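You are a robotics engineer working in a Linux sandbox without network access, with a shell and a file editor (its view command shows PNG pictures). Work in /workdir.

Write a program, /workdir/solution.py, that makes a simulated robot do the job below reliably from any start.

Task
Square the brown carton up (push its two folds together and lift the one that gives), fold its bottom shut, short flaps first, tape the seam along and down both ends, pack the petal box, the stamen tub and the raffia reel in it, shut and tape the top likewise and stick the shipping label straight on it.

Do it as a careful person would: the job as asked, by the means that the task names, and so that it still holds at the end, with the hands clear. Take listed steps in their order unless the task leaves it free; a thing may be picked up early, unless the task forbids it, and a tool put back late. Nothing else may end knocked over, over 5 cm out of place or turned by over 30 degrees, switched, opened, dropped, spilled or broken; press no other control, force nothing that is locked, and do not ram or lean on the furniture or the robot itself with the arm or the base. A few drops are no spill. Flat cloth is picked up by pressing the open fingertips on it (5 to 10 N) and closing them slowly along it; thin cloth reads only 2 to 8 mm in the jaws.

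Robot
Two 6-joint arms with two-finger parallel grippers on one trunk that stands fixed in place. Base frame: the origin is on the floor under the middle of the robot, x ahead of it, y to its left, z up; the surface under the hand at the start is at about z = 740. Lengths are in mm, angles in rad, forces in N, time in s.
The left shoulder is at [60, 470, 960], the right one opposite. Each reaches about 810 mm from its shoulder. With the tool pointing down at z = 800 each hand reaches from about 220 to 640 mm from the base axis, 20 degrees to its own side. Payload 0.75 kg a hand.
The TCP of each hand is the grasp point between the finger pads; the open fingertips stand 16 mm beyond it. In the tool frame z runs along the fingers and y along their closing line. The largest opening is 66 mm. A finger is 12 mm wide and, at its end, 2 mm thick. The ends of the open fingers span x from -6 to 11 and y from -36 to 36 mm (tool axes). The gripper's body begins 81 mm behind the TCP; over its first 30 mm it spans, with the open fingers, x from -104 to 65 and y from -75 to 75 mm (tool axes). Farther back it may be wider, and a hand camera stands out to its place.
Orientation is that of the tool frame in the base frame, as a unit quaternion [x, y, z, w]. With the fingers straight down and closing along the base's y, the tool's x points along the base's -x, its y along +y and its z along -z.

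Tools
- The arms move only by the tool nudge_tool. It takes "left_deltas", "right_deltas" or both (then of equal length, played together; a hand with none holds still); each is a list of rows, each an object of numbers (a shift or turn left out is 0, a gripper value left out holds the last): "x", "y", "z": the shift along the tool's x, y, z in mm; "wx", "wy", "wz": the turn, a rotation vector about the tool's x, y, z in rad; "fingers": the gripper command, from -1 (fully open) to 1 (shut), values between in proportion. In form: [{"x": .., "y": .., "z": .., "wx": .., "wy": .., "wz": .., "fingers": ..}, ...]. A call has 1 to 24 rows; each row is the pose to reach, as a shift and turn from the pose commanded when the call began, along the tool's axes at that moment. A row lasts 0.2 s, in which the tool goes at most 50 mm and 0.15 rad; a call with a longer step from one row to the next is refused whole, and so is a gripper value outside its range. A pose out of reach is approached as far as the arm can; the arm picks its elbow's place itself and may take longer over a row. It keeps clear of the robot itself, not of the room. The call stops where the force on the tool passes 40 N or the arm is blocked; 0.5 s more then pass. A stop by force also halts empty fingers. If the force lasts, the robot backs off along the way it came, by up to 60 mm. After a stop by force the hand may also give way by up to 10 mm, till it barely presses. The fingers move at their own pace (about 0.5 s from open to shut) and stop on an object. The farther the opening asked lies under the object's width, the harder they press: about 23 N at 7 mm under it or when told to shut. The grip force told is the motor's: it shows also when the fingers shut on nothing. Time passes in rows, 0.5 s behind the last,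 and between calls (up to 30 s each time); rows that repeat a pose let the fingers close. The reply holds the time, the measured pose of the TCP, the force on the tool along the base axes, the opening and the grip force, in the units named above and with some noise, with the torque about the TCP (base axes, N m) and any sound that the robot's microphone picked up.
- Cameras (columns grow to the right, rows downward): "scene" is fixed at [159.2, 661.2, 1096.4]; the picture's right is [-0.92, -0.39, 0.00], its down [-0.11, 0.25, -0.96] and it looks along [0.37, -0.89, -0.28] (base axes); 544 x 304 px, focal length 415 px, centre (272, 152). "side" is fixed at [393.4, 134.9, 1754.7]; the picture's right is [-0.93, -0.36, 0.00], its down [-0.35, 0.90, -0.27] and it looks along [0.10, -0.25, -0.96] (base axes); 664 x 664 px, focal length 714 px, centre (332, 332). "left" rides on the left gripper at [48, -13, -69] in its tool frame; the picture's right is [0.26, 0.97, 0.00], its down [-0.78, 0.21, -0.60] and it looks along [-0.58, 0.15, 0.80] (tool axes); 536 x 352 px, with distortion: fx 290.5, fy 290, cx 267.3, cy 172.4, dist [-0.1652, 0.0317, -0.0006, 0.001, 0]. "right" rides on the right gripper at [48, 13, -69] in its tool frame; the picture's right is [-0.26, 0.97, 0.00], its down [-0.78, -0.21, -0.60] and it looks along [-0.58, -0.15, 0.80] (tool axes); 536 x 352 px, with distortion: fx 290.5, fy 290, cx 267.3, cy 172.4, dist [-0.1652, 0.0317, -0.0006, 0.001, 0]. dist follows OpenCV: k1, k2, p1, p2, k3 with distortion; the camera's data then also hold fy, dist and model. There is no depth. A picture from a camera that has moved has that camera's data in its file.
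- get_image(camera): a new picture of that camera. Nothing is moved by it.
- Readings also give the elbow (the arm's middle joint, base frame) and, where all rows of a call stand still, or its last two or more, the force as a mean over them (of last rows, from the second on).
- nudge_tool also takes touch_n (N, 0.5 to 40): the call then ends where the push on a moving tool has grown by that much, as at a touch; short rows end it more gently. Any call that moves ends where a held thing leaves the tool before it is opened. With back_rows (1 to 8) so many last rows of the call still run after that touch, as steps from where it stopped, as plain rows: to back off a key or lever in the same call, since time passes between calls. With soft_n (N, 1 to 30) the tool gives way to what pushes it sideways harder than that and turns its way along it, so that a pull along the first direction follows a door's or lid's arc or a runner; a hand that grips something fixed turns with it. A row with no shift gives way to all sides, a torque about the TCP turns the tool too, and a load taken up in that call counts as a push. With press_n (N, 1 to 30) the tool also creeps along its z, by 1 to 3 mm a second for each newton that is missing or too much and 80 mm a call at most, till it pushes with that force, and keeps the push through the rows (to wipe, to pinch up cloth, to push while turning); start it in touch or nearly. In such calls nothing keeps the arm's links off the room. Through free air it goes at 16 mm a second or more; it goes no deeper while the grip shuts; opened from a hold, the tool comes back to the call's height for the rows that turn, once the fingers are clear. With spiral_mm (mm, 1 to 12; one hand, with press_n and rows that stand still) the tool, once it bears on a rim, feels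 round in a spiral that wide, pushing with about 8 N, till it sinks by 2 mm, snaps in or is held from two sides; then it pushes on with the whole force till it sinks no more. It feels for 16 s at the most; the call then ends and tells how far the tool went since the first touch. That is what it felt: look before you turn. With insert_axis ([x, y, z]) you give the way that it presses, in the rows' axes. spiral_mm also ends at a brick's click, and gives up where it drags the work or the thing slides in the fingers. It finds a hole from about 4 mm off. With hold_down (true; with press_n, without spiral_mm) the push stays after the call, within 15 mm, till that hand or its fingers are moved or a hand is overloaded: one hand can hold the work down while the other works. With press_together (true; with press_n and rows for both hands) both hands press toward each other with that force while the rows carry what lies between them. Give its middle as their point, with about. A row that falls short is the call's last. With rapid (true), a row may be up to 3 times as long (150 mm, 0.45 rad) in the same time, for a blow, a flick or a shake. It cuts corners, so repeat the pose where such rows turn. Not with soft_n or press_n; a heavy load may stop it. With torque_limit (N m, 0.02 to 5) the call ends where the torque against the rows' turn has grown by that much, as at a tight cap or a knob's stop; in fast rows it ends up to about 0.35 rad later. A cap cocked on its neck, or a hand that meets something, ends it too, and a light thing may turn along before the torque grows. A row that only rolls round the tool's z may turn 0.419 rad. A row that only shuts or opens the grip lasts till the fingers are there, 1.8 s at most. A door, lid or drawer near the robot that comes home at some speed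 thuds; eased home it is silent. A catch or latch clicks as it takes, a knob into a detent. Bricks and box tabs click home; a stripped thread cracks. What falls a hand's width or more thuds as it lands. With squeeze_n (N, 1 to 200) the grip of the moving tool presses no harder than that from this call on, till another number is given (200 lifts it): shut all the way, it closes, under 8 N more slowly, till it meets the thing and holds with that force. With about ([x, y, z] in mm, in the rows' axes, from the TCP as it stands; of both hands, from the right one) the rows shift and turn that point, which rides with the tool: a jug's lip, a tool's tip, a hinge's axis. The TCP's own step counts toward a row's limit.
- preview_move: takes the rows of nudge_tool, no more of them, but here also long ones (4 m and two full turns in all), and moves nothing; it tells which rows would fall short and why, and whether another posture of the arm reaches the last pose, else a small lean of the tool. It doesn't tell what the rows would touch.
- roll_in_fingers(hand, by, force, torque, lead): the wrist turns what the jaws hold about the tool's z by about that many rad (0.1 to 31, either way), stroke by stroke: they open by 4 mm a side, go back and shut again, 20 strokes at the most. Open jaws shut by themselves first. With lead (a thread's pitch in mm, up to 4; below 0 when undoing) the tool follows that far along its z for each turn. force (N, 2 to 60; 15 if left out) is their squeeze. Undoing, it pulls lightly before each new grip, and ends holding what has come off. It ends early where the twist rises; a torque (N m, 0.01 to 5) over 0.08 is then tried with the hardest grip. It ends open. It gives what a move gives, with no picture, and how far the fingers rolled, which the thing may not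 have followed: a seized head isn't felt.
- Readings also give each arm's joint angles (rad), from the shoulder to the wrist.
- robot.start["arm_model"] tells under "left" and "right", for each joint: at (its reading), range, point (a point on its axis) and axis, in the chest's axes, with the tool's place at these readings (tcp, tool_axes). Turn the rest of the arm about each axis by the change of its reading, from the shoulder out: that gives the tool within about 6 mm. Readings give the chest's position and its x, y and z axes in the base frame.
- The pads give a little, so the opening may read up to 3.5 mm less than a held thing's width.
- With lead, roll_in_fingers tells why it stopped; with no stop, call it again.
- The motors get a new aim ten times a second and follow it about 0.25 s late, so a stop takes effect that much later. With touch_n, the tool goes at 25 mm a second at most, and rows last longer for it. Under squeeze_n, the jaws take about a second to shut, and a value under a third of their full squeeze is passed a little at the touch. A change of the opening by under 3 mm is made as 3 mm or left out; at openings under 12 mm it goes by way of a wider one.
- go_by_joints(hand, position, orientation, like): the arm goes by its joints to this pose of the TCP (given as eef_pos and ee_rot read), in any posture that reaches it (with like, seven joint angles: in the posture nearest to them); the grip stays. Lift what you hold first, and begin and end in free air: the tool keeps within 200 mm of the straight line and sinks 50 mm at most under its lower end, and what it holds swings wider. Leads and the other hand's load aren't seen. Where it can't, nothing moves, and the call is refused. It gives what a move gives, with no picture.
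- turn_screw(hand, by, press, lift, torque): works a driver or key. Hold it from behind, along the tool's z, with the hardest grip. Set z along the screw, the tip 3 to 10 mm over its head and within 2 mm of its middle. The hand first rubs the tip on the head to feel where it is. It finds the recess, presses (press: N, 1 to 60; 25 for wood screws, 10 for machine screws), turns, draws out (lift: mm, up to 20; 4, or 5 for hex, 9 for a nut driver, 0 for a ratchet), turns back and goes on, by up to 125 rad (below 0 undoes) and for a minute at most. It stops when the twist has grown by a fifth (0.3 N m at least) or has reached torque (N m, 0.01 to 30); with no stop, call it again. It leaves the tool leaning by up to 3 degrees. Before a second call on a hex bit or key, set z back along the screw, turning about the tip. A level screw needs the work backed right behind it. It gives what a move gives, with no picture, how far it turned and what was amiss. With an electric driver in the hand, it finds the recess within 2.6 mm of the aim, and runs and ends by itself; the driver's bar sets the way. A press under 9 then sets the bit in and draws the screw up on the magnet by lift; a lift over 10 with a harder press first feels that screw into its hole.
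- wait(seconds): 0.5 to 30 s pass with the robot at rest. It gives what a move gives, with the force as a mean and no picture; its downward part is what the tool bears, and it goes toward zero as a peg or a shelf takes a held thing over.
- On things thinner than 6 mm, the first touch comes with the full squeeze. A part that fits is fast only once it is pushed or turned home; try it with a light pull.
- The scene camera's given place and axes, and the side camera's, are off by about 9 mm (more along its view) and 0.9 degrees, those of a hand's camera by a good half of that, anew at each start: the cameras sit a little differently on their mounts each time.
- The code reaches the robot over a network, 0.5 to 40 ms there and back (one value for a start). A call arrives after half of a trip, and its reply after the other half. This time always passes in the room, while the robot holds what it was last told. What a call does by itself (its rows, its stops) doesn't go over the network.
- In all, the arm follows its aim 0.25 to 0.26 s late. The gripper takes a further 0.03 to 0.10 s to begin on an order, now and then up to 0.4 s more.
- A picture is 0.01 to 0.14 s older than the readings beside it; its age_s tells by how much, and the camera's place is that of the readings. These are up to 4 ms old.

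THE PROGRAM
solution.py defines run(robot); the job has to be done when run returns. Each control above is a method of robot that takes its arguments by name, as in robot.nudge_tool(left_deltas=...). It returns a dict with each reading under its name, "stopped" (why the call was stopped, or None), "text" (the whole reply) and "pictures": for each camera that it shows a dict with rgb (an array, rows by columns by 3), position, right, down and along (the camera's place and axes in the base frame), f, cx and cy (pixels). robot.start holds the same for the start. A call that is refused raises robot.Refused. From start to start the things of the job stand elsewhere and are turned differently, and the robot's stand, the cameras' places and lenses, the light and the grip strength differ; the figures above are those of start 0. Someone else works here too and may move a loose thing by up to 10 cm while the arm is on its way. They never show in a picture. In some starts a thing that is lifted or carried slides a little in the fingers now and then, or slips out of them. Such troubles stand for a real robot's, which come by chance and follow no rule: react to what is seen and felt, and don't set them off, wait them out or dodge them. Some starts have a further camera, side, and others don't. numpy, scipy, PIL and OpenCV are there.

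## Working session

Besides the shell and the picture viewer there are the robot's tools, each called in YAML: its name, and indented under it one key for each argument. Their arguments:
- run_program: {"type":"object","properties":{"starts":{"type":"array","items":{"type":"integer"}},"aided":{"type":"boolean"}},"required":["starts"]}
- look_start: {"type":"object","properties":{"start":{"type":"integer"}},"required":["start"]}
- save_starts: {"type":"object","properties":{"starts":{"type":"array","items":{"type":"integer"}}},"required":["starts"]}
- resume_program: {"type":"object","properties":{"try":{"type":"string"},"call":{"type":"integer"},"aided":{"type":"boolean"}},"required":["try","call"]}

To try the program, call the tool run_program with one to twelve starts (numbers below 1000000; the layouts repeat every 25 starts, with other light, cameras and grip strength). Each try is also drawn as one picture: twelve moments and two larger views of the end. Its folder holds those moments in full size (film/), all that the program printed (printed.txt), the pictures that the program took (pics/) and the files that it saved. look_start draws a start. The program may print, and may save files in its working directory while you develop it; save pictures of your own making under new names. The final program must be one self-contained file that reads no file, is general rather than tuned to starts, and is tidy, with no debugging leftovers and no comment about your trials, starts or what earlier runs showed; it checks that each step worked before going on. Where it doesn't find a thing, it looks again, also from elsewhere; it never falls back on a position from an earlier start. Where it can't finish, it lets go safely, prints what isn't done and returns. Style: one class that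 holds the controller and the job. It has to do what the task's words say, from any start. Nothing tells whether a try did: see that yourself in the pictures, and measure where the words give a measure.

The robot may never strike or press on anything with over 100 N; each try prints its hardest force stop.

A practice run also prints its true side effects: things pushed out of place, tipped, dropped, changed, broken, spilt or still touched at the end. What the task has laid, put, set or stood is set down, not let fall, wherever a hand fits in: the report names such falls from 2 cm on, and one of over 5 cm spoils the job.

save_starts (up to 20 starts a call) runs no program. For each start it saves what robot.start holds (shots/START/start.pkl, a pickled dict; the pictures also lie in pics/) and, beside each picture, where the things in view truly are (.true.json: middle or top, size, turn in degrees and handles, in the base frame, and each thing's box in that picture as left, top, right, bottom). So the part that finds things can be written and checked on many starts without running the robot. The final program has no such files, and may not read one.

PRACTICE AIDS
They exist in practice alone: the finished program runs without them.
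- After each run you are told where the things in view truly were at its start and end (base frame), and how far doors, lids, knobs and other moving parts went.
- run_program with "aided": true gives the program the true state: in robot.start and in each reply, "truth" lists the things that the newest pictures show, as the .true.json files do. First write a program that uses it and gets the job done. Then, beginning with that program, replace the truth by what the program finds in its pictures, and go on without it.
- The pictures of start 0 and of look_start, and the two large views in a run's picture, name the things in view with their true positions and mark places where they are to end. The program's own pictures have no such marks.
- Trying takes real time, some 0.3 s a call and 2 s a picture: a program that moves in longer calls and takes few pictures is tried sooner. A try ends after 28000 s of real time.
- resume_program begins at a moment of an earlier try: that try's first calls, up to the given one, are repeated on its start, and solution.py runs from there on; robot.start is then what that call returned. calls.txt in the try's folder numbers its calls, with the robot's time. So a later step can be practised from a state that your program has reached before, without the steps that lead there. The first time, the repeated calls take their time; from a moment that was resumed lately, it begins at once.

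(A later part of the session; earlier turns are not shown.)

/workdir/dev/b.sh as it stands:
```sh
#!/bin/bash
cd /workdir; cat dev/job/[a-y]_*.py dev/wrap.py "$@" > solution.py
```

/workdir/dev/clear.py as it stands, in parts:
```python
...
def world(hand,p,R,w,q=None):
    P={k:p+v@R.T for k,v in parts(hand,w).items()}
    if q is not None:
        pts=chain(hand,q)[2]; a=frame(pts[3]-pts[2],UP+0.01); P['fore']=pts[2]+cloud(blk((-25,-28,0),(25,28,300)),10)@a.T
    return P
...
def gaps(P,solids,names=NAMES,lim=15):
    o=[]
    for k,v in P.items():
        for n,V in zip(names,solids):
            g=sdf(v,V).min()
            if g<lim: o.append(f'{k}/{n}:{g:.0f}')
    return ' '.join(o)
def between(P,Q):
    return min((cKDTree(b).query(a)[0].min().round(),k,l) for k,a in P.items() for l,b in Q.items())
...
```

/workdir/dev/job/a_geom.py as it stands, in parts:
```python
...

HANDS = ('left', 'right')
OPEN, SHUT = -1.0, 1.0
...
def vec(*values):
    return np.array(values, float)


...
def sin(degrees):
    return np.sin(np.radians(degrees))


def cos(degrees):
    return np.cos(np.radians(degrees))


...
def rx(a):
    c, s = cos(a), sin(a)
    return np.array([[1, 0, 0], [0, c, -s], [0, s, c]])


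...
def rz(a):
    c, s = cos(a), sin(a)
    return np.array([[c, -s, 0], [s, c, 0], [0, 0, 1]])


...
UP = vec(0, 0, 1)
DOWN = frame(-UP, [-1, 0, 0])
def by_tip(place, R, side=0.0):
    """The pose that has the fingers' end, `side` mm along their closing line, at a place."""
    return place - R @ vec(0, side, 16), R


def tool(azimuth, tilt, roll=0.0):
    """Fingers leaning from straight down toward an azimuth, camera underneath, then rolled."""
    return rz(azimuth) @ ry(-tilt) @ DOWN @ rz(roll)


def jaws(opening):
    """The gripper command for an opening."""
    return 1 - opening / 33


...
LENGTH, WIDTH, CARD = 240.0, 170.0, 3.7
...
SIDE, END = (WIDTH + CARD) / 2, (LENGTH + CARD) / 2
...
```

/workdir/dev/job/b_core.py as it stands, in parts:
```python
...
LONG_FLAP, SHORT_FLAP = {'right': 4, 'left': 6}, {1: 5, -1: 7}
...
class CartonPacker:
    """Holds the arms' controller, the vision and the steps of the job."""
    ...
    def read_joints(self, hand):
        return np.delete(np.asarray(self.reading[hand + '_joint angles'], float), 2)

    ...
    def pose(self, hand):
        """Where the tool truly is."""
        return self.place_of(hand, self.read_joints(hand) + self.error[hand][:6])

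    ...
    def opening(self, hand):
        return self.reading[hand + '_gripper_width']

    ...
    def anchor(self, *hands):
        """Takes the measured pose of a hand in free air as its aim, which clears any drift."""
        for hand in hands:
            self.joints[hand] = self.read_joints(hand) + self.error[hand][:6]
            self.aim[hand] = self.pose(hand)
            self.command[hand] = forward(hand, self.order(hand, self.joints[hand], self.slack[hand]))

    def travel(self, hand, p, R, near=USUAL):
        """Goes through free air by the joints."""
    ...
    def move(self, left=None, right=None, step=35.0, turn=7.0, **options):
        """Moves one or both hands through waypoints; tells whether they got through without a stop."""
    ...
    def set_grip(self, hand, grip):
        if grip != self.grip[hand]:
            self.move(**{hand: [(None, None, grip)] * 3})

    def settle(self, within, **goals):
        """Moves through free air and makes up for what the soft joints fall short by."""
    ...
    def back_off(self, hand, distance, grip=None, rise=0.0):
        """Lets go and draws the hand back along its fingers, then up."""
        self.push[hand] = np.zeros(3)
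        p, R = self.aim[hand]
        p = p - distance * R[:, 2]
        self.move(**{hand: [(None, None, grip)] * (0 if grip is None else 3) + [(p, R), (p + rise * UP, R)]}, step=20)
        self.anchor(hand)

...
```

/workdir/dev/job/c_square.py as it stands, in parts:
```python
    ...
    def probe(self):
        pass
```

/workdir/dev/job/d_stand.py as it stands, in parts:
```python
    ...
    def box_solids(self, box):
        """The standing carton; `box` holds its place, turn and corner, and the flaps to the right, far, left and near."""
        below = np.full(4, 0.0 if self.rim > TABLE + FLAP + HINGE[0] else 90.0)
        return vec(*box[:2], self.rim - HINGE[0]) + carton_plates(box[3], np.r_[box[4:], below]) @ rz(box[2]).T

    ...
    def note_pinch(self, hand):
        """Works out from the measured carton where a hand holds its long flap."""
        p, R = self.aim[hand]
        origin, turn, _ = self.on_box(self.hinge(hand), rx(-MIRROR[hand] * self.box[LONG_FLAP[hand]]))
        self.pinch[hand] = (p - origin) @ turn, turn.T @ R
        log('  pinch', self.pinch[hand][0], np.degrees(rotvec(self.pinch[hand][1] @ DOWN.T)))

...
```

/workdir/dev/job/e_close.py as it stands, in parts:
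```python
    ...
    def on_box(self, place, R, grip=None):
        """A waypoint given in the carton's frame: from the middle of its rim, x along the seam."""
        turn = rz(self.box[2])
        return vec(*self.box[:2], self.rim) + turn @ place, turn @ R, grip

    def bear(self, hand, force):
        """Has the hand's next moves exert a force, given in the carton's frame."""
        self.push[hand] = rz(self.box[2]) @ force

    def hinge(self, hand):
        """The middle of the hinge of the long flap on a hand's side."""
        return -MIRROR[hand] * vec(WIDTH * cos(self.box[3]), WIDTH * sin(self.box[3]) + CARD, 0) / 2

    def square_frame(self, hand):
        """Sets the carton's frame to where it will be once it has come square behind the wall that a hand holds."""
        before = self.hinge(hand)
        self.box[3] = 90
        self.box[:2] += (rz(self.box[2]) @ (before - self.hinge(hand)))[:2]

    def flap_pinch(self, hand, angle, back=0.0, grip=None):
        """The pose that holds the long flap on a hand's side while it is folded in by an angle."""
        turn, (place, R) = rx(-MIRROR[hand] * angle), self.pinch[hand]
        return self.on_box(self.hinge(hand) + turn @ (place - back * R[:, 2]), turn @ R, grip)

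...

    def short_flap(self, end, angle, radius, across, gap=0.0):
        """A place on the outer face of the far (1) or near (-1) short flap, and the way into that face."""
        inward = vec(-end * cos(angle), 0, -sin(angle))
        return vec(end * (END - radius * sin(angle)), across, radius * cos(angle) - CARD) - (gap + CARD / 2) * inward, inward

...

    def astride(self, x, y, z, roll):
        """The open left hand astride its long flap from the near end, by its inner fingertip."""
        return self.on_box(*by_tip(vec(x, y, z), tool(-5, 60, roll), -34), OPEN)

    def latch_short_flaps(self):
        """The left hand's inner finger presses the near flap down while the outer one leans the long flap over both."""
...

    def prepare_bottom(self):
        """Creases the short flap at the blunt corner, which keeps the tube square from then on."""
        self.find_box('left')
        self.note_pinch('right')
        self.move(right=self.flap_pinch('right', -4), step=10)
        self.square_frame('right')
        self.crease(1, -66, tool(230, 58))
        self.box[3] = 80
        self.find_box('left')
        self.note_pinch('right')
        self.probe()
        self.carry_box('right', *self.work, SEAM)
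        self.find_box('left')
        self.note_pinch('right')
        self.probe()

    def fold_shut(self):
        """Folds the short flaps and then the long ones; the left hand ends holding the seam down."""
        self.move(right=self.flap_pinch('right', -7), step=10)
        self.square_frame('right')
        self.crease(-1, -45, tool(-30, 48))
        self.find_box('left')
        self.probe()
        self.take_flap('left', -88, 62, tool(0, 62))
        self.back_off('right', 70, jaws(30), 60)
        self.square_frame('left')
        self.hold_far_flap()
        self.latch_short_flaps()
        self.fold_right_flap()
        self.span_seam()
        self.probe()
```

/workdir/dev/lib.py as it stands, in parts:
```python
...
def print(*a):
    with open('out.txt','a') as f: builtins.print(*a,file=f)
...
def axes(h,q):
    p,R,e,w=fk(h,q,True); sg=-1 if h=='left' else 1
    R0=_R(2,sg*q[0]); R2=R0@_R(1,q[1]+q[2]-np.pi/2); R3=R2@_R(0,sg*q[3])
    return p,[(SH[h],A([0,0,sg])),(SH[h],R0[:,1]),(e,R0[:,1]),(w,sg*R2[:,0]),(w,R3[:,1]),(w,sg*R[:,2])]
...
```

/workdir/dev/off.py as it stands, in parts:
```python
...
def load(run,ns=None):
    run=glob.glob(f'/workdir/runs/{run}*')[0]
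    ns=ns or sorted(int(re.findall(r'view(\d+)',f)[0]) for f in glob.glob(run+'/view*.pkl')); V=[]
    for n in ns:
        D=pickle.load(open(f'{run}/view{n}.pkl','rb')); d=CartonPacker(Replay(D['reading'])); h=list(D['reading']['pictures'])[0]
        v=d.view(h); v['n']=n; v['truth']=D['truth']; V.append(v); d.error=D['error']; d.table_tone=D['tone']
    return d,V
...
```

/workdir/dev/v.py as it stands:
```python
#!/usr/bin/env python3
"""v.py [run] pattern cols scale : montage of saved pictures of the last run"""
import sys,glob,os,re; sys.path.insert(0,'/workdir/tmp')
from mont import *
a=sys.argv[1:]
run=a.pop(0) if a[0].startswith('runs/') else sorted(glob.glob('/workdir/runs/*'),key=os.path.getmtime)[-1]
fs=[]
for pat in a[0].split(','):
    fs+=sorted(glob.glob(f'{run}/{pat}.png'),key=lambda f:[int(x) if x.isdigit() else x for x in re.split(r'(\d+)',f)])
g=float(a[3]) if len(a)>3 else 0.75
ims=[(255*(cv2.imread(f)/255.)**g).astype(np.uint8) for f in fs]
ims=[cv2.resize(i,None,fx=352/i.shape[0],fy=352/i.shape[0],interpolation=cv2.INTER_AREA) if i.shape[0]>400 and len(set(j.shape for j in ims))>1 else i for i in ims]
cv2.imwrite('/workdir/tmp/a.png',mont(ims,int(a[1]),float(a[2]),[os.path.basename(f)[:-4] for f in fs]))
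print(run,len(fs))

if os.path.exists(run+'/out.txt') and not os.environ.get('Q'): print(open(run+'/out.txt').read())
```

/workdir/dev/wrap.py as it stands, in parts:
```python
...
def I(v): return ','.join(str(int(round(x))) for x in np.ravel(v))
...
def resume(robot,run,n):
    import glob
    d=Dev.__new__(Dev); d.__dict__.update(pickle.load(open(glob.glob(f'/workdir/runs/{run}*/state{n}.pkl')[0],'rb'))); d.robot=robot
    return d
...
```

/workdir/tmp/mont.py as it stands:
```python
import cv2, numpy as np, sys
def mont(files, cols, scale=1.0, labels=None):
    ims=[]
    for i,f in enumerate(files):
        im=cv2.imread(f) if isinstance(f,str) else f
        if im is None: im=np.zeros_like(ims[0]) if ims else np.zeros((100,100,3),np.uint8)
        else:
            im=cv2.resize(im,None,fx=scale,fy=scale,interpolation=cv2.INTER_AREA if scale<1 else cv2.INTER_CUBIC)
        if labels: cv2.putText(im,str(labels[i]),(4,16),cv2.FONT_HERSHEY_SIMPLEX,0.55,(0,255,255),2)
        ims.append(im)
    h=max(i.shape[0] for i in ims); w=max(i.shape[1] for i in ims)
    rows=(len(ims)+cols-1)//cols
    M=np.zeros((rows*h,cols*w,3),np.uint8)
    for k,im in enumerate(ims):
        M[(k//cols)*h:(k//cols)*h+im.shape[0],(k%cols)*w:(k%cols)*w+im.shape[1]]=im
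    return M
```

View /workdir/tmp/a.png

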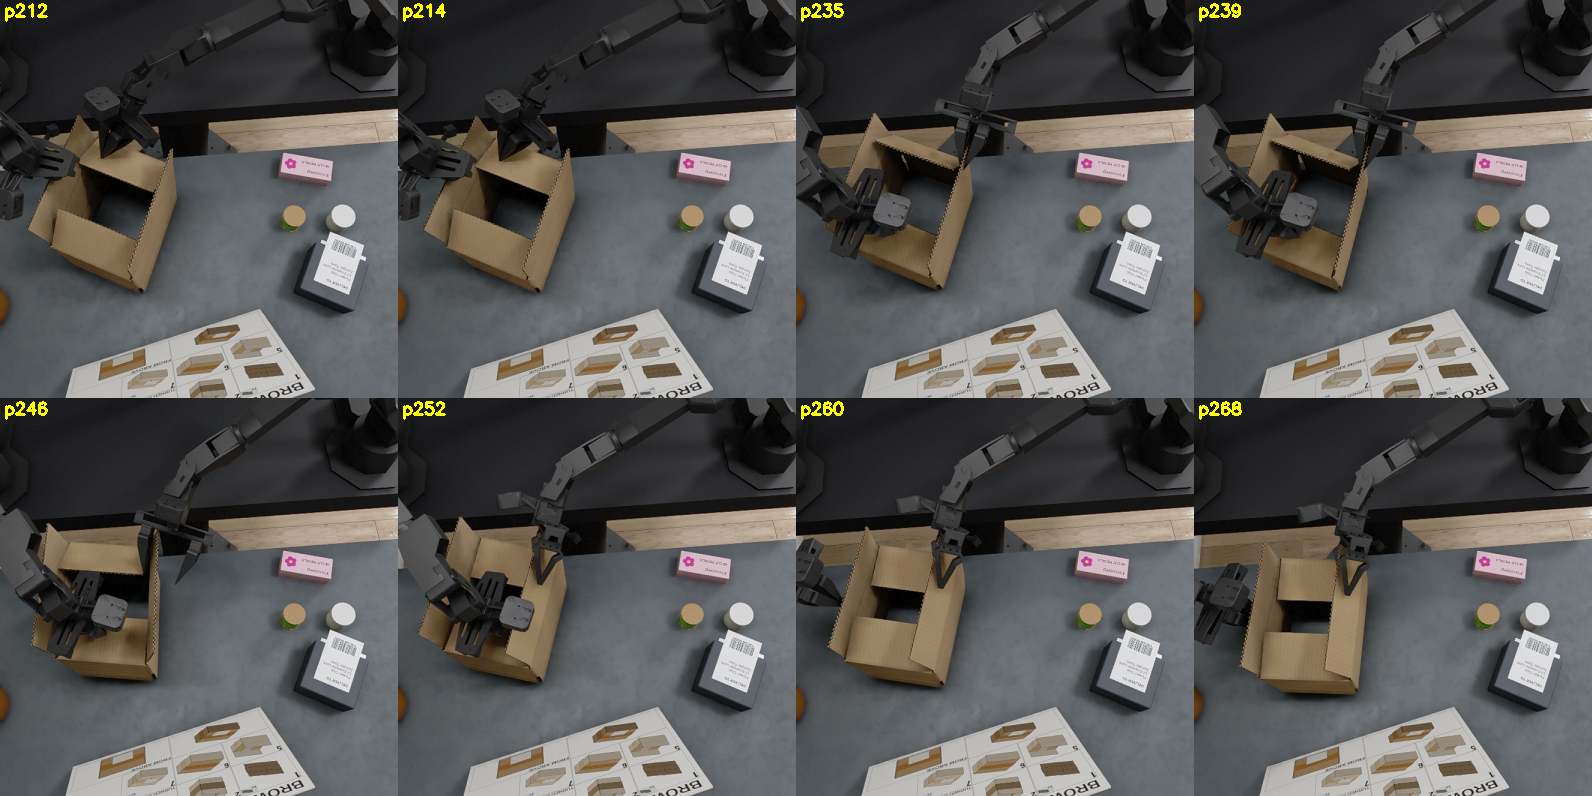

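```bash
cd /workdir; cat > dev/g.py <<'E'
"""g.py RUN n n n : gaps between the hands and the true carton at saved states"""
exec(open('/workdir/dev/clear.py').read())
run=glob.glob(f'/workdir/runs/{sys.argv[1]}*')[0]
for n in sys.argv[2:]:
    D=pickle.load(open(f'{run}/state{n}.pkl','rb')); d=CartonPacker.__new__(CartonPacker); d.__dict__.update(D)
    T={k[13:]:t for k,t in d.truth.items() if k.startswith('brown carton')}; t=T['']; up=d.rim>900
    e='bottom' if up else 'top'; c=T['left wall']['now']; yaw=t['yaw']-180
    fl=[T[f'{k} {e} flap']['now'] for k in('back','left','front','right')]
    ctr=vec(*t['centre'][:2],0)+vec(2.2,2.8,0)-rz(yaw)@vec(85*cos(c),85*sin(c)+1.85,0)
    d.box=np.r_[ctr[:2],yaw,c,fl]; S=d.box_solids(d.box); print(n,'box',d.box); W={}
    for h in HANDS:
        p,R=d.pose(h); W[h]=world(h,p,R,max(d.opening(h),0),d.read_joints(h)+d.error[h][:6])
        print('   ',h[0],'tip',I((p+16*R[:,2]-vec(*ctr[:2],d.rim))@rz(yaw)),gaps(W[h],S,lim=10))
    b=between(W['left'],W['right'])
    if b[0]<40: print('    hands',b)
E
python3 dev/g.py 064 176 213 215 236 238 240 243 247 249 253
```

```text
176 box [ 395.5 -172.7 -295.    89.4   -5.3   94.     0.    -0.1]
    l tip 56,-66,0 f-/Sf:1 f+/Sf:1 cam/Wf:-1 cam/Sf:-1
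    r tip -4,-91,51 f-/Lr:-1 f+/Lr:-0
    hands (np.float64(21.0), 'brk', 'brk')
213 box [ 431.  -146.2  -22.    84.3   -8.6   47.6   -3.1   66.4]
    l tip -72,-50,24 f-/Sn:-1 f+/Sn:-1
    r tip -13,-92,51 f-/Lr:-2 f+/Lr:2
    hands (np.float64(25.0), 'brk', 'cam')
215 box [ 431.7 -149.1  -22.    85.6   -8.2   47.6   -1.6   73.1]
    l tip -70,-47,19 f-/Sn:0 f+/Sn:0
    r tip -13,-91,50 f-/Lr:-2 f+/Lr:2
    hands (np.float64(27.0), 'brk', 'cam')
236 box [ 426.4 -145.4  -20.    84.1   -8.6   52.    -4.1   36.7]
    l tip -67,91,59 f-/Ll:-0 f-/Sn:9 f+/Ll:-1
    r tip 77,8,38 f-/Sf:1 f+/Sf:0
238 box [ 425.7 -143.   -19.    82.5   -8.6   52.9   -6.6   36.7]
    l tip -64,92,59 f-/Ll:0 f+/Ll:-2
    r tip 80,10,36 f-/Sf:3 f+/Sf:1
240 box [ 427.7 -142.5  -17.    81.2   -8.6   54.7   -9.2   36.7]
    l tip -61,95,58 f-/Ll:-1 f+/Ll:-2
    r tip 80,12,32 f-/Sf:1 f+/Sf:-0
243 box [ 425.5 -153.4   -7.    85.8   -8.4   77.4  -10.8   44.6]
    l tip -43,109,58 f-/Ll:5 f-/Sn:-0
    r tip 74,11,13 f-/Sf:2 f+/Sf:1
247 box [ 426.5 -162.1   -4.    85.5   -8.4   78.1  -14.1   63. ]
    l tip -29,107,31 f-/Ll:-2 f-/Sn:-1 rail/Ll:3 cam/Ll:10
    r tip 74,11,12 f-/Sf:1 f+/Sf:1
249 box [ 423.7 -152.1   -6.    87.7   -8.3   96.6    5.4   91.4]
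    l tip -35,77,19 f-/Ll:0 f-/Sn:1 rail/Ll:-0 brk/Ll:-0
    r tip 68,12,-5 f-/Sf:2 f+/Sf:2
253 box [ 424.3 -162.7  -16.    90.    -8.3   98.4   22.9   95.4]
    l tip -41,61,24 f-/Ll:3 f-/Sn:2 f+/Ll:-2 rail/Ll:3 brk/Ll:7
    r tip 61,33,-7 f-/Sf:1 f+/Sf:2
```

```bash
cd /workdir
python3 - <<'E'
f='/workdir/dev/job/e_close.py'; s=open(f).read()
a=s.index("    def short_flap("); b=s.index("    def astride(")
s=s[:a]+'''    def on_short_flap(self, end, angle, across, R, gap=3.0):
        """Shut fingers on the far (1) or near (-1) short flap; they follow its arc and then go straight down.

        Returns the waypoint and the force that it takes.
        """
        inward, radius = vec(-end * cos(angle), 0, -sin(angle)), min(68, 58 / max(sin(angle), 0.1))
        place = vec(end * (END - radius * sin(angle)), across, radius * cos(angle) - CARD) - (gap + CARD / 2) * inward
        return self.on_box(*by_tip(place, R), SHUT), (1 + max(angle, 0) / 25) * inward

    def press_short_flap(self, hand, end, last, stance):
        """Folds a short flap in with a fingertip; `stance(angle)` tells where across it and with what axes."""
        start = self.box[SHORT_FLAP[end]]
        (p, R, _), _ = self.on_short_flap(end, start, *stance(start), 30)
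        self.travel(hand, p + (self.rim + 170 - p[2]) * UP, R)
        self.settle(2, **{hand: (p, R, SHUT)})
        for angle in np.linspace(last, start + 8, int((last - start) / 15) + 1)[::-1]:
            waypoint, force = self.on_short_flap(end, angle, *stance(angle))
            self.bear(hand, force)
            self.move(**{hand: waypoint}, step=8)
            self.probe()

    def crease(self, end, across, R):
        """The left hand folds a short flap well in, so that it stays half down."""
        self.press_short_flap('left', end, 102, lambda angle: (across, R))
        self.push['left'] = np.zeros(3)
        way = [self.on_short_flap(end, angle, across, R, gap)[0] for angle, gap in ((75, 3), (50, 3), (35, 15))]
        p, R, _ = way[-1]
        self.move(left=way + [(p - 70 * R[:, 2] + 70 * UP, R)], step=20)
        self.anchor('left')
        self.box[SHORT_FLAP[end]] = 48

    def hold_far_flap(self):
        """The right hand draws the far short flap over and keeps it down."""
        def stance(angle):
            share = np.clip((angle - 10) / 35, 0, 1)
            return 45 * share - 30, tool(90, 30 - 15 * share)

        self.press_short_flap('right', 1, 96, stance)

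'''+s[b:]
s=s.replace('''    def square_frame(self, hand):
        """Sets the carton's frame to where it will be once it has come square behind the wall that a hand holds."""
        before = self.hinge(hand)
        self.box[3] = 90''','''    def square_frame(self, hand, corner=90.0):
        """Sets the carton's frame to where it will be once it has come square behind the wall that a hand holds."""
        before = self.hinge(hand)
        self.box[3] = corner''')
s=s.replace("""        self.move(right=self.flap_pinch('right', -7), step=10)
        self.square_frame('right')
        self.crease(-1, -45, tool(-30, 48))""","""        self.move(right=self.flap_pinch('right', -11), step=10)
        self.square_frame('right')
        self.crease(-1, -58, tool(-35, 48))""")
s=s.replace("""        self.back_off('right', 70, jaws(30), 60)
        self.square_frame('left')
""","""        self.note_pinch('right')
        self.square_frame('right', 92)
        self.move(**{hand: self.flap_pinch(hand, -6) for hand in HANDS}, step=6)
        self.probe()
        self.box[list(LONG_FLAP.values())] = -5
        self.back_off('right', 70, jaws(30), 60)
        self.square_frame('left')
""")
open(f,'w').write(s)
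E
cat > dev/f4.py <<'E'
def main(robot):
    d=resume(robot,'064_start9',199)
    d.fold_shut()
E
dev/b.sh dev/f4.py; python3 dev/mock.py 064_start9 199
```

```text
mock ok
```

resume_program:
  try: "064_start9"
  call: 199
  aided: true

```text
start 9: the program ran to its end; ended at 274 s after 87 calls; force stops 0; side effects: carton back bottom is still touched; carton front bottom is still touched; picture: runs/065_start9/film.png
truly, at the start (base frame, mm): brown carton middle [433.0, -36.0, 742.0], turned -104.0 degrees; petal box middle [319.0, 286.0, 760.0], turned -106.0 degrees; brown carton inside top [390.0, -25.0, 828.0], turned -104.0 degrees; stamen tub middle [453.0, 343.0, 769.0], turned -90.0 degrees; raffia reel middle [442.0, 235.0, 765.0], turned -84.0 degrees; shipping label middle [560.0, 308.0, 815.0], turned -118.0 degrees; brown carton left bottom flap middle [354.0, 19.0, 749.0], turned to 0.0 degrees (shut 90.0, open 0.0); brown carton front bottom flap middle [342.0, -14.0, 742.0], turned to 0.0 degrees (shut 90.0, open 0.0); brown carton left wall middle [441.0, -2.0, 749.0], turned to 2.0 degrees (shut 90.0, open 0.0); brown carton back bottom flap middle [302.0, -179.0, 752.0], turned to 0.0 degrees (shut 90.0, open 0.0); brown carton back wall middle [393.0, -201.0, 752.0], turned to 178.0 degrees (shut 90.0, open 0.0); brown carton left top flap middle [529.0, -23.0, 749.0], turned to 0.0 degrees (shut 90.0, open 0.0); brown carton front top flap middle [524.0, -58.0, 742.0], turned to 0.0 degrees (shut 90.0, open 0.0); brown carton back top flap middle [484.0, -223.0, 752.0], turned to 0.0 degrees (shut 90.0, open 0.0); label feeder middle [583.0, 296.0, 777.0], turned -118.0 degrees; carton leaflet middle [776.0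, -47.0, 873.0], turned -77.0 degrees
truly, at the end (base frame, mm): brown carton middle [434.0, -59.0, 876.0], turned 172.0 degrees; petal box middle [319.0, 286.0, 760.0], turned -106.0 degrees; brown carton inside top [422.0, -144.0, 921.0], turned 172.0 degrees; stamen tub middle [453.0, 343.0, 769.0], turned -90.0 degrees; raffia reel middle [442.0, 235.0, 765.0], turned -84.0 degrees; shipping label middle [560.0, 308.0, 815.0], turned -118.0 degrees; brown carton right bottom flap middle [344.0, -133.0, 923.0], turned to 90.0 degrees (shut 90.0, open 0.0); brown carton right wall middle [301.0, -127.0, 876.0], turned to 89.8 degrees (shut 90.0, open 0.0); brown carton front bottom flap middle [428.0, -101.0, 927.0], turned to 90.3 degrees (shut 90.0, open 0.0); brown carton back bottom flap middle [415.0, -188.0, 927.0], turned to 90.3 degrees (shut 90.0, open 0.0); brown carton back wall middle [408.0, -230.0, 876.0], turned to 90.2 degrees (shut 90.0, open 0.0); brown carton right top flap middle [301.0, -126.0, 786.0], turned to 0.4 degrees (shut 90.0, open 0.0); brown carton left bottom flap middle [499.0, -156.0, 923.0], turned to 90.0 degrees (shut 90.0, open 0.0); brown carton front top flap middle [434.0, -59.0, 783.0], turned to 0.8 degrees (shut 90.0, open 0.0); brown carton left wall middle [542.0, -162.0, 876.0], turned to 89.8 degrees (shut 90.0, open 0.0); brown carton left top flap middle [542.0, -163.0, 787.0], turned to -0.3 degrees (shut 90.0, open 0.0)
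truly, parts that move: brown carton left bottom flap turns from 90 (shut) to 0 (open) degrees: 0 at the start, 0 to 96.4 on the way, 90 at the end; brown carton front bottom flap turns from 90 (shut) to 0 (open) degrees: 0 at the start, -8.9 to 90.3 on the way, 90.3 at the end; brown carton left wall turns from 90 (shut) to 0 (open) degrees: 2 at the start, 2 to 91 on the way, 89.8 at the end; brown carton back bottom flap turns from 90 (shut) to 0 (open) degrees: 0 at the start, -23 to 90.3 on the way, 90.3 at the end; brown carton back wall turns from 90 (shut) to 0 (open) degrees: 178 at the start, 89 to 178 on the way, 90.2 at the end; brown carton left top flap turns from 90 (shut) to 0 (open) degrees: 0 at the start, -0.3 to 0 on the way, -0.3 at the end; brown carton front top flap turns from 90 (shut) to 0 (open) degrees: 0 at the start, -1.7 to 1.8 on the way, 0.8 at the end; brown carton back top flap turns from 90 (shut) to 0 (open) degrees: 0 at the start, -0.3 to 8.2 on the way, 0.2 at the end
```

```bash
cd /workdir; python3 dev/v.py 'p*' 7 0.4
```

```text
/workdir/runs/065_start9 30
[207] l p=284,-144,1007 e=1,2,5 F=-4,11,-2 r p=382,-231,993 e=1,-2,-3 F=7,4,0 w=2.6 w 87 B -0 -10 48 4 T ? 0 -0 0 (456,-65,880 160 91)
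[209] l p=298,-151,1006 e=-1,0,8 F=-7,12,-2 r p=383,-232,993 e=2,-4,-4 F=8,2,-2 w=2.6 w 85 B -2 -10 48 14 T ? 0 -0 0 (463,-70,879 159 91)
[211] l p=311,-156,995 e=-3,1,6 F=-6,12,1 r p=384,-233,993 e=3,-4,-4 F=9,3,-1 w=2.6 w 85 B -3 -11 48 26 T ? 0 -0 0 (467,-72,878 158 91)
[213] l p=324,-161,987 e=-3,0,10 F=-6,10,3 r p=384,-233,993 e=3,-5,-4 F=8,3,-2 w=2.6 w 85 B -3 -11 48 39 T ? 0 -0 0 (469,-73,877 158 90)
[215] l p=329,-161,972 e=0,1,13 F=0,-4,8 r p=384,-233,993 e=2,-4,-3 F=7,2,-2 w=2.6 w 84 B -3 -12 48 54 T 1 0 -0 0 (469,-73,877 158 90)
[217] l p=333,-161,954 e=3,2,12 F=0,-4,9 r p=383,-232,994 e=2,-3,-3 F=6,3,-2 w=2.6 w 85 B -2 -12 48 75 T 1 0 ? 0 (466,-71,877 159 90)
[219] l p=333,-164,954 e=1,0,27 F=-3,5,16 r p=384,-234,993 e=3,-6,-4 F=6,-1,-2 w=2.9 w 86 B -2 -11 48 76 T -0 2 ? 0 (465,-73,876 158 90)
  seen card [ 425.1 -144.6  -19.9   85.8   -9.3   49.    -2.6   46. ] [ 0.5  0.5  0.3  0.5  1.  10.6  0.5  8.3] 169 38
[228] l p=431,109,1125 e=0,0,3 F=-8,5,-5 r p=381,-231,994 e=0,-3,-2 F=3,0,-2 w=2.6 w 85 B -2 -11 48 39 T ? 1 -0 0 (461,-68,879 160 90)
  pinch [-6.6  4.1 69.6] [3.5 7.9 0.3]
[235] l p=366,-21,988 e=3,1,-1 F=3,-9,0 w=2.6 r p=383,-225,996 e=1,-1,-1 F=-6,-5,-3 w=2.6 w 89 B -4 -10 47 39 T 0 1 ? 0 (448,-60,877 161 89)
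[240] l p=362,-23,989 e=0,0,0 F=0,-4,-1 w=2.6 r p=482,-155,981 e=1,-2,0 F=12,4,5 w 83 B -6 -8 50 39 T 0 ? -0 0 (444,-62,876 160 90)
[242] l p=362,-22,989 e=0,0,0 F=0,-2,-1 w=2.6 r p=482,-155,977 e=3,-2,12 F=8,1,15 w 83 B -7 -8 53 39 T 1 ? -0 0 (444,-62,876 160 90)
[244] l p=363,-21,988 e=0,1,-1 F=0,1,-2 w=2.6 r p=483,-153,973 e=5,-1,22 F=4,-2,27 w 82 B -8 -8 56 39 T 1 ? -0 0 (444,-62,876 160 90)
[246] l p=364,-20,989 e=1,2,0 F=-1,2,-1 w=2.6 r p=485,-152,971 e=9,0,33 F=4,-1,36 w 82 B -9 -8 58 39 T 2 ? -0 0 (444,-62,877 160 90)
[249] l p=356,-40,992 e=0,-1,1 F=-2,6,0 r p=478,-153,941 e=1,-2,3 F=3,1,6 w 88 B -6 -8 94 41 T 1 1 -0 ? (436,-60,876 161 90)
[251] l p=361,-46,964 e=1,-1,3 F=0,0,5 r p=479,-153,940 e=2,-1,2 F=3,0,7 w 88 B -6 -8 95 66 T 1 1 -0 ? (436,-60,876 161 90)
[253] l p=364,-50,938 e=1,0,2 F=0,-2,6 r p=478,-153,939 e=1,-2,1 F=2,0,5 w 88 B -6 -8 96 92 T 1 1 -0 0 (436,-60,876 161 90)
[255] l p=372,-57,948 e=3,3,-2 F=-3,10,2 r p=478,-153,939 e=1,-1,1 F=2,-1,6 w 88 B 4 -8 96 99 T 1 ? -0 0 (442,-60,877 159 90)
[257] l p=375,-68,956 e=8,8,-2 F=-2,13,7 r p=478,-154,938 e=1,-2,1 F=0,-2,5 w 88 B 21 -8 96 97 T -1 ? -0 0 (443,-63,876 159 90)
[259] l p=372,-80,959 e=8,8,-1 F=-1,13,5 r p=478,-154,938 e=1,-3,0 F=-1,-2,5 w 88 B 35 -8 96 96 T -2 ? -0 0 (442,-65,876 159 90)
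[266] l p=368,-84,960 e=4,4,0 F=-1,8,5 r p=432,-240,1002 e=0,-2,2 F=-7,-8,1 w 91 B 33 13 84 94 T -1 1 ? 0 (435,-67,876 165 90)
[268] l p=371,-81,960 e=7,7,-1 F=-2,10,8 r p=444,-226,988 e=4,-10,0 F=-8,-14,3 w 91 B 34 20 84 95 T 1 -0 ? 0 (435,-59,876 171 90)
[270] l p=371,-81,960 e=7,7,0 F=1,5,6 w=66.1 r p=447,-203,973 e=2,-1,5 F=-6,-8,8 w 90 B 35 49 87 95 T 1 -0 ? 0 (436,-57,876 172 90)
[272] l p=370,-82,960 e=6,6,0 F=2,5,4 w=66.1 r p=448,-195,955 e=1,2,3 F=6,0,11 w 90 B 35 81 89 95 T 1 0 ? 0 (435,-58,876 172 90)
[274] l p=370,-82,959 e=6,6,-1 F=-1,10,7 r p=446,-195,947 e=0,1,4 F=0,-6,26 w 90 B 35 90 90 95 T 1 0 ? 0 (434,-59,876 171 90)
[276] l p=367,-81,966 e=6,5,-1 F=5,-7,0 w=66.1 r p=446,-194,948 e=-1,2,5 F=2,-2,24 w 90 B 27 90 90 90 T 1 -0 -0 0 (435,-58,876 172 90)
[278] l p=359,-88,968 e=7,5,3 F=1,11,4 r p=446,-194,948 e=-1,2,5 F=1,-2,23 w 90 B 26 90 90 90 T ? -0 -0 0 (435,-58,876 172 90)
[280] l p=358,-94,967 e=18,9,10 F=4,12,8 w=66.1 r p=446,-194,948 e=0,2,5 F=1,-3,24 w 90 B 34 90 90 90 T ? -0 -0 0 (434,-58,876 172 90)
[282] l p=353,-99,958 e=21,10,12 F=7,9,12 r p=446,-194,948 e=0,2,5 F=0,-3,24 w 90 B 56 90 90 90 T ? -0 -0 0 (434,-58,876 172 90)
[284] l p=336,-107,945 e=5,2,4 F=0,-3,14 r p=446,-194,948 e=-1,2,4 F=2,0,22 w 90 B 89 90 90 90 T ? -0 -0 0 (434,-58,876 172 90)
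[286] l p=331,-109,944 e=1,0,3 F=0,-1,16 r p=446,-192,1093 e=0,0,0 F=0,0,-3 w 90 B 90 90 90 90 T 1 0 -0 0 (434,-59,876 172 90)
```

```bash
cd /workdir
python3 - <<'E'
f='/workdir/dev/job/e_close.py'; s=open(f).read()
a=s.index("    def press_short_flap("); b=s.index("    def prepare_bottom(")
s=s[:a]+'''    def press_short_flap(self, hand, end, last, stance):
        """Folds a short flap in with a fingertip; `stance(angle)` tells where across it and with what axes.

        The other hand holds its long flap aside till the short one is past, and then against it, which squares the carton.
        """
        start, other = self.box[SHORT_FLAP[end]], OTHER[hand]

        def guide(angle):
            self.box[LONG_FLAP[other]] = np.interp(angle, (20, 40), (-5, 3))
            return {other: self.flap_pinch(other, self.box[LONG_FLAP[other]])}

        self.move(**guide(start), step=6)
        (p, R, _), _ = self.on_short_flap(end, start, *stance(start), 30)
        self.travel(hand, p + (self.rim + 170 - p[2]) * UP, R)
        self.settle(2, **{hand: (p, R, SHUT)})
        for angle in np.linspace(last, start + 8, int((last - start) / 15) + 1)[::-1]:
            waypoint, force = self.on_short_flap(end, angle, *stance(angle))
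            self.bear(hand, force)
            self.move(**{hand: waypoint}, **guide(angle), step=8)
            self.probe()

    def crease(self, end, across, R):
        """The left hand folds a short flap well in, so that it stays half down."""
        self.press_short_flap('left', end, 102, lambda angle: (across, R))
        self.push['left'] = np.zeros(3)
        way = [self.on_short_flap(end, angle, across, R, gap)[0] for angle, gap in ((75, 3), (50, 3), (35, 15))]
        p, R, _ = way[-1]
        self.move(left=way + [(p - 70 * R[:, 2] + 70 * UP, R)], step=20)
        self.anchor('left')
        self.box[SHORT_FLAP[end]] = 48

    def hold_far_flap(self):
        """The right hand draws the far short flap over and keeps it down."""
        def stance(angle):
            share = np.clip((angle - 10) / 50, 0, 1)
            return 18 * share - 30, tool(90, 30 - 25 * share)

        self.press_short_flap('right', 1, 96, stance)

    def astride(self, y, z, roll, finger, opening=66.0):
        """The left hand astride its long flap from the near end, by its inner (-1) or outer (1) fingertip."""
        R = tool(-5, 63, roll)
        place = vec(-74, y, z) + (finger + 1) / 2 * opening * R[0, 1] * vec(1, 0, 0)
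        return self.on_box(*by_tip(place, R, finger * (opening / 2 + 1)), jaws(opening))

    def fold_left_flap(self):
        """The left hand's inner finger keeps the near flap down till the outer one has leaned the long flap over it."""
        self.set_grip('left', OPEN)
        for station, force in (((40, 56, 0, -1), (0, 0)), ((36, 25, 0, -1), (0, 3)), ((33, 1, 0, -1), (0, 5)), ((32, -2, 35, -1), (2, 5)),
                               ((26, -2, 62, -1), (4, 6)), ((42, 44, 45, 1), (5, 5)), ((31, 26, 20, 1), (4, 6)),
                               ((30, 10, -4, 1), (1, 9)), ((30, 6, -12, 1), (0, 12))):
            self.bear('left', -vec(0, *force))
            self.move(left=self.astride(*station), step=8, turn=5)
            self.probe()
        self.bear('left', -16 * UP)
        self.move(left=[self.astride(30, 6, -12, 1, opening) for opening in (55, 44, 33, 22, 11, 0, 0)])
        self.probe()
        self.back_off('right', 0, None, 150)

    def fold_right_flap(self):
        R = tool(90, 40)

        def at(angle, gap=3.0):
            return self.on_box(*by_tip(vec(30, -SIDE, 0) + rx(-angle) @ vec(0, -CARD / 2 - gap, 62 - angle / 15), R), SHUT)

        start = self.box[LONG_FLAP['right']]
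        p, axes, _ = at(start, 25)
        self.move(right=(p + (self.rim + 150 - p[2]) * UP, axes))
        self.settle(2, right=at(start, 25))
        for angle, force in ((15, 2), (40, 3), (65, 6), (82, 9), (90, 13)):
            self.bear('right', force * vec(0, cos(angle), -sin(angle)))
            self.move(right=at(angle), step=8)
            self.probe()

    def span_seam(self):
        """The left hand opens across the seam and holds both long flaps down."""
        self.bear('left', -10 * UP)
        self.move(left=[self.astride(33, 6, -12, 1, opening) for opening in (11, 22, 33, 44, 55, 66, 66)])
        self.probe()
        self.bear('left', -18 * UP)
        self.move(left=self.astride(34, 6, 0, 1), turn=4)
        self.back_off('right', 0, None, 150)

'''+s[b:]
s=s.replace("""        self.move(right=self.flap_pinch('right', -4), step=10)
""","").replace("""        self.move(right=self.flap_pinch('right', -11), step=10)
""","").replace("""        self.note_pinch('right')
        self.square_frame('right', 92)
        self.move(**{hand: self.flap_pinch(hand, -6) for hand in HANDS}, step=6)
        self.probe()
        self.box[list(LONG_FLAP.values())] = -5
""","""        self.box[LONG_FLAP['right']] = -3
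""").replace("""        self.latch_short_flaps()
""","""        self.fold_left_flap()
""")
s=s.replace("def square_frame(self, hand, corner=90.0)","def square_frame(self, hand)").replace("self.box[3] = corner","self.box[3] = 90")
open(f,'w').write(s)
E
sed -i "s/^HANDS = ('left', 'right')/HANDS, OTHER = ('left', 'right'), {'left': 'right', 'right': 'left'}/" dev/job/a_geom.py
dev/b.sh dev/f4.py; python3 dev/mock.py 064_start9 199
```

```text
mock ok
```

resume_program:
  try: "064_start9"
  call: 199
  aided: true

```text
start 9: the program ran to its end; ended at 277 s after 88 calls; force stops 0; side effects: carton front bottom is still touched; picture: runs/066_start9/film.png
truly, at the start (base frame, mm): brown carton middle [433.0, -36.0, 742.0], turned -104.0 degrees; petal box middle [319.0, 286.0, 760.0], turned -106.0 degrees; brown carton inside top [390.0, -25.0, 828.0], turned -104.0 degrees; stamen tub middle [453.0, 343.0, 769.0], turned -90.0 degrees; raffia reel middle [442.0, 235.0, 765.0], turned -84.0 degrees; shipping label middle [560.0, 308.0, 815.0], turned -118.0 degrees; brown carton left bottom flap middle [354.0, 19.0, 749.0], turned to 0.0 degrees (shut 90.0, open 0.0); brown carton front bottom flap middle [342.0, -14.0, 742.0], turned to 0.0 degrees (shut 90.0, open 0.0); brown carton left wall middle [441.0, -2.0, 749.0], turned to 2.0 degrees (shut 90.0, open 0.0); brown carton back bottom flap middle [302.0, -179.0, 752.0], turned to 0.0 degrees (shut 90.0, open 0.0); brown carton back wall middle [393.0, -201.0, 752.0], turned to 178.0 degrees (shut 90.0, open 0.0); brown carton left top flap middle [529.0, -23.0, 749.0], turned to 0.0 degrees (shut 90.0, open 0.0); brown carton front top flap middle [524.0, -58.0, 742.0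], turned to 0.0 degrees (shut 90.0, open 0.0); brown carton back top flap middle [484.0, -223.0, 752.0], turned to 0.0 degrees (shut 90.0, open 0.0); label feeder middle [583.0, 296.0, 777.0], turned -118.0 degrees; carton leaflet middle [776.0, -47.0, 873.0], turned -77.0 degrees
truly, at the end (base frame, mm): brown carton middle [453.0, -9.0, 875.0], turned -177.0 degrees; petal box middle [319.0, 286.0, 760.0], turned -106.0 degrees; brown carton inside top [458.0, -95.0, 920.0], turned -177.0 degrees; stamen tub middle [453.0, 343.0, 769.0], turned -90.0 degrees; raffia reel middle [442.0, 235.0, 765.0], turned -84.0 degrees; shipping label middle [560.0, 308.0, 815.0], turned -118.0 degrees; brown carton right bottom flap middle [376.0, -101.0, 923.0], turned to 90.0 degrees (shut 90.0, open 0.0); brown carton right wall middle [333.0, -102.0, 876.0], turned to 87.7 degrees (shut 90.0, open 0.0); brown carton back bottom flap middle [457.0, -186.0, 970.0], turned to -5.1 degrees (shut 90.0, open 0.0); brown carton front bottom flap middle [456.0, -51.0, 926.0], turned to 90.3 degrees (shut 90.0, open 0.0); brown carton back wall middle [457.0, -182.0, 876.0], turned to 92.3 degrees (shut 90.0, open 0.0); brown carton right top flap middle [334.0, -103.0, 786.0], turned to 0.4 degrees (shut 90.0, open 0.0); brown carton left bottom flap middle [533.0, -89.0, 923.0], turned to 90.0 degrees (shut 90.0, open 0.0); brown carton back top flap middle [457.0, -182.0, 783.0], turned to 1.7 degrees (shut 90.0, open 0.0); brown carton front top flap middle [454.0, -17.0, 782.0], turned to 10.0 degrees (shut 90.0, open 0.0); brown carton left wall middle [577.0, -89.0, 876.0], turned to 87.7 degrees (shut 90.0, open 0.0)
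truly, parts that move: brown carton left bottom flap turns from 90 (shut) to 0 (open) degrees: 0 at the start, 0 to 93.2 on the way, 90 at the end; brown carton front bottom flap turns from 90 (shut) to 0 (open) degrees: 0 at the start, -1.3 to 90.3 on the way, 90.3 at the end; brown carton left wall turns from 90 (shut) to 0 (open) degrees: 2 at the start, 2 to 87.9 on the way, 87.7 at the end; brown carton back bottom flap turns from 90 (shut) to 0 (open) degrees: 0 at the start, -6.8 to 0 on the way, -5.1 at the end; brown carton back wall turns from 90 (shut) to 0 (open) degrees: 178 at the start, 92.1 to 178 on the way, 92.3 at the end; brown carton left top flap turns from 90 (shut) to 0 (open) degrees: 0 at the start, -0.3 to 0 on the way, -0.3 at the end; brown carton front top flap turns from 90 (shut) to 0 (open) degrees: 0 at the start, -0.5 to 11.2 on the way, 10 at the end; brown carton back top flap turns from 90 (shut) to 0 (open) degrees: 0 at the start, -0.9 to 3 on the way, 1.7 at the end
```

```bash
cd /workdir; python3 dev/v.py 'p*' 7 0.4
```

```text
/workdir/runs/066_start9 29
[205] l p=285,-145,1004 e=3,0,2 F=-4,10,-1 r p=385,-224,994 e=1,-3,-3 F=5,3,0 w=2.6 w 87 B -0 -7 48 5 T ? 0 -0 0 (456,-64,877 160 90)
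[207] l p=297,-153,999 e=-2,-2,1 F=-8,13,-1 r p=389,-224,997 e=5,-5,-1 F=-3,-7,-4 w=2.6 w 86 B -0 -6 48 14 T ? 0 -0 0 (461,-67,877 160 90)
[209] l p=310,-159,992 e=-4,-2,2 F=-7,11,0 r p=391,-218,996 e=4,-5,-1 F=-5,-8,-3 w=2.6 w 86 B -1 -1 48 29 T ? 0 -0 0 (462,-66,876 160 90)
[211] l p=321,-163,983 e=-6,-2,6 F=-9,10,3 r p=391,-217,995 e=4,-5,-2 F=-2,-7,-3 w=2.6 w 86 B -1 -1 48 42 T ? 0 -0 0 (462,-65,877 160 90)
[213] l p=329,-163,971 e=0,-1,12 F=-4,2,10 r p=390,-217,994 e=4,-4,-2 F=-3,-7,-5 w=2.9 w 86 B -1 -2 48 57 T 4 -0 -0 0 (463,-64,877 159 90)
[215] l p=334,-161,950 e=4,1,7 F=0,-4,8 r p=389,-214,995 e=2,-2,-2 F=-2,-4,-4 w=2.9 w 88 B -1 -1 48 82 T 3 -0 ? 0 (458,-61,877 159 90)
[217] l p=335,-161,930 e=4,2,3 F=1,-3,7 r p=389,-214,995 e=2,-1,-2 F=-2,-3,-2 w=2.6 w 88 B -1 -1 48 104 T 2 -0 ? 0 (457,-60,877 159 90)
  seen card [ 423.4 -137.3  -19.6   86.6    2.    50.1    1.9   49.5] [ 0.4  0.6  0.3  0.4  0.7 12.   0.6 11.4] 149 37
[226] l p=431,109,1126 e=0,0,3 F=-9,6,-6 r p=388,-212,995 e=1,0,-2 F=-2,-2,1 w=2.6 w 87 B -1 -1 48 54 T ? -0 -0 0 (456,-59,876 160 90)
[241] l p=375,-31,991 e=1,0,1 F=-2,6,1 w=2.6 r p=485,-174,981 e=-1,1,2 F=11,6,4 w 88 B 1 -6 54 53 T 1 0 -0 0 (455,-61,877 160 90)
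[243] l p=375,-30,990 e=1,0,1 F=-2,6,1 w=2.6 r p=484,-173,976 e=-2,1,11 F=1,0,9 w 88 B 1 -6 60 53 T ? 1 -0 0 (454,-61,877 160 90)
[245] l p=375,-30,990 e=1,0,1 F=-1,4,-1 w=2.6 r p=481,-171,956 e=-3,2,5 F=1,2,6 w 88 B 1 -6 77 53 T 1 1 -0 0 (454,-61,877 160 90)
[247] l p=375,-30,990 e=1,0,1 F=-1,4,0 w=2.6 r p=480,-171,943 e=-3,2,5 F=-1,2,7 w 88 B 1 -6 90 53 T 1 1 -0 ? (454,-61,877 160 90)
[250] l p=375,-38,987 e=2,2,-4 F=2,-8,-1 r p=480,-170,943 e=-3,3,4 F=0,1,6 w 88 B 1 -6 90 53 T 1 1 -0 ? (454,-62,876 160 90)
[252] l p=373,-42,958 e=2,2,-1 F=2,0,5 r p=480,-170,942 e=-3,3,4 F=0,0,6 w 88 B 1 -6 91 68 T 1 1 -0 0 (454,-62,876 160 90)
[254] l p=370,-45,935 e=-1,1,0 F=1,-1,6 r p=480,-170,942 e=-3,3,4 F=0,1,6 w 88 B 1 -6 91 97 T 1 1 -0 0 (454,-62,876 160 90)
[256] l p=373,-58,951 e=-3,-1,1 F=-4,10,5 w=66.1 r p=481,-171,942 e=-2,2,4 F=0,0,6 w 88 B 8 -6 92 96 T 1 1 -0 0 (455,-62,876 160 90)
[258] l p=373,-74,961 e=0,1,2 F=-2,11,5 r p=481,-173,941 e=-2,0,3 F=-1,-2,5 w 88 B 30 -6 92 94 T ? 2 -0 0 (455,-64,876 160 90)
[260] l p=364,-93,963 e=1,1,6 F=0,11,6 w=66.1 r p=482,-174,941 e=-1,-1,3 F=-2,-3,4 w 88 B 34 -6 92 87 T ? 2 -0 0 (448,-69,876 163 90)
[262] l p=362,-109,963 e=9,3,12 F=5,9,9 r p=482,-174,940 e=-1,-1,2 F=-2,-2,8 w 88 B 49 -6 92 85 T ? 3 -0 0 (448,-69,876 163 90)
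[264] l p=351,-111,953 e=5,2,6 F=3,-1,9 r p=482,-174,940 e=-1,-1,2 F=0,-2,4 w 88 B 81 -6 93 89 T ? 3 -0 0 (448,-69,876 163 90)
[266] l p=347,-110,949 e=2,1,2 F=3,-8,10 r p=482,-174,940 e=-1,-1,2 F=0,-1,5 w 88 B 90 -6 93 90 T ? 3 -0 0 (448,-69,876 163 90)
[268] l p=356,-79,943 e=0,2,2 F=1,-7,11 r p=482,-174,940 e=-1,0,2 F=-1,-1,5 w 88 B 90 -6 93 90 T ? 2 -0 0 (448,-68,876 163 90)
[274] l p=356,-78,944 e=1,3,4 F=1,-4,9 r p=428,-230,1002 e=1,1,2 F=-6,-5,-1 w 88 B 90 -4 90 90 T 7 -0 ? 0 (454,-45,876 168 90)
[276] l p=356,-78,944 e=1,4,3 F=1,-2,9 r p=435,-208,988 e=0,0,0 F=-6,-6,-1 w 88 B 90 -3 90 90 T 9 -0 ? 0 (455,-25,876 177 90)
[278] l p=356,-78,944 e=1,4,3 F=1,-3,8 r p=440,-195,966 e=-1,-1,-3 F=-6,-6,0 w 88 B 90 -3 90 90 T 10 -0 ? 0 (454,-11,875 -178 90)
[280] l p=356,-78,944 e=1,4,3 F=2,-2,9 r p=441,-192,944 e=-1,-3,-8 F=2,-2,4 w 88 B 90 -4 90 90 T 10 -0 ? 0 (453,-9,875 -177 90)
[282] l p=356,-78,944 e=1,4,3 F=0,-3,8 r p=440,-191,939 e=-3,-3,-6 F=1,-2,8 w 88 B 90 -5 90 90 T 11 -1 ? 0 (453,-8,875 -177 90)
[284] l p=347,-106,949 e=2,3,2 F=0,10,8 r p=440,-190,939 e=-3,-2,-6 F=0,-3,11 w 88 B 90 -5 90 90 T 11 -1 ? 0 (453,-8,875 -177 90)
[287] l p=348,-108,942 e=0,1,2 F=-3,3,16 r p=444,-186,1094 e=0,0,0 F=0,0,-4 w 88 B 90 -5 90 90 T 10 2 ? 0 (453,-9,875 -177 90)
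```

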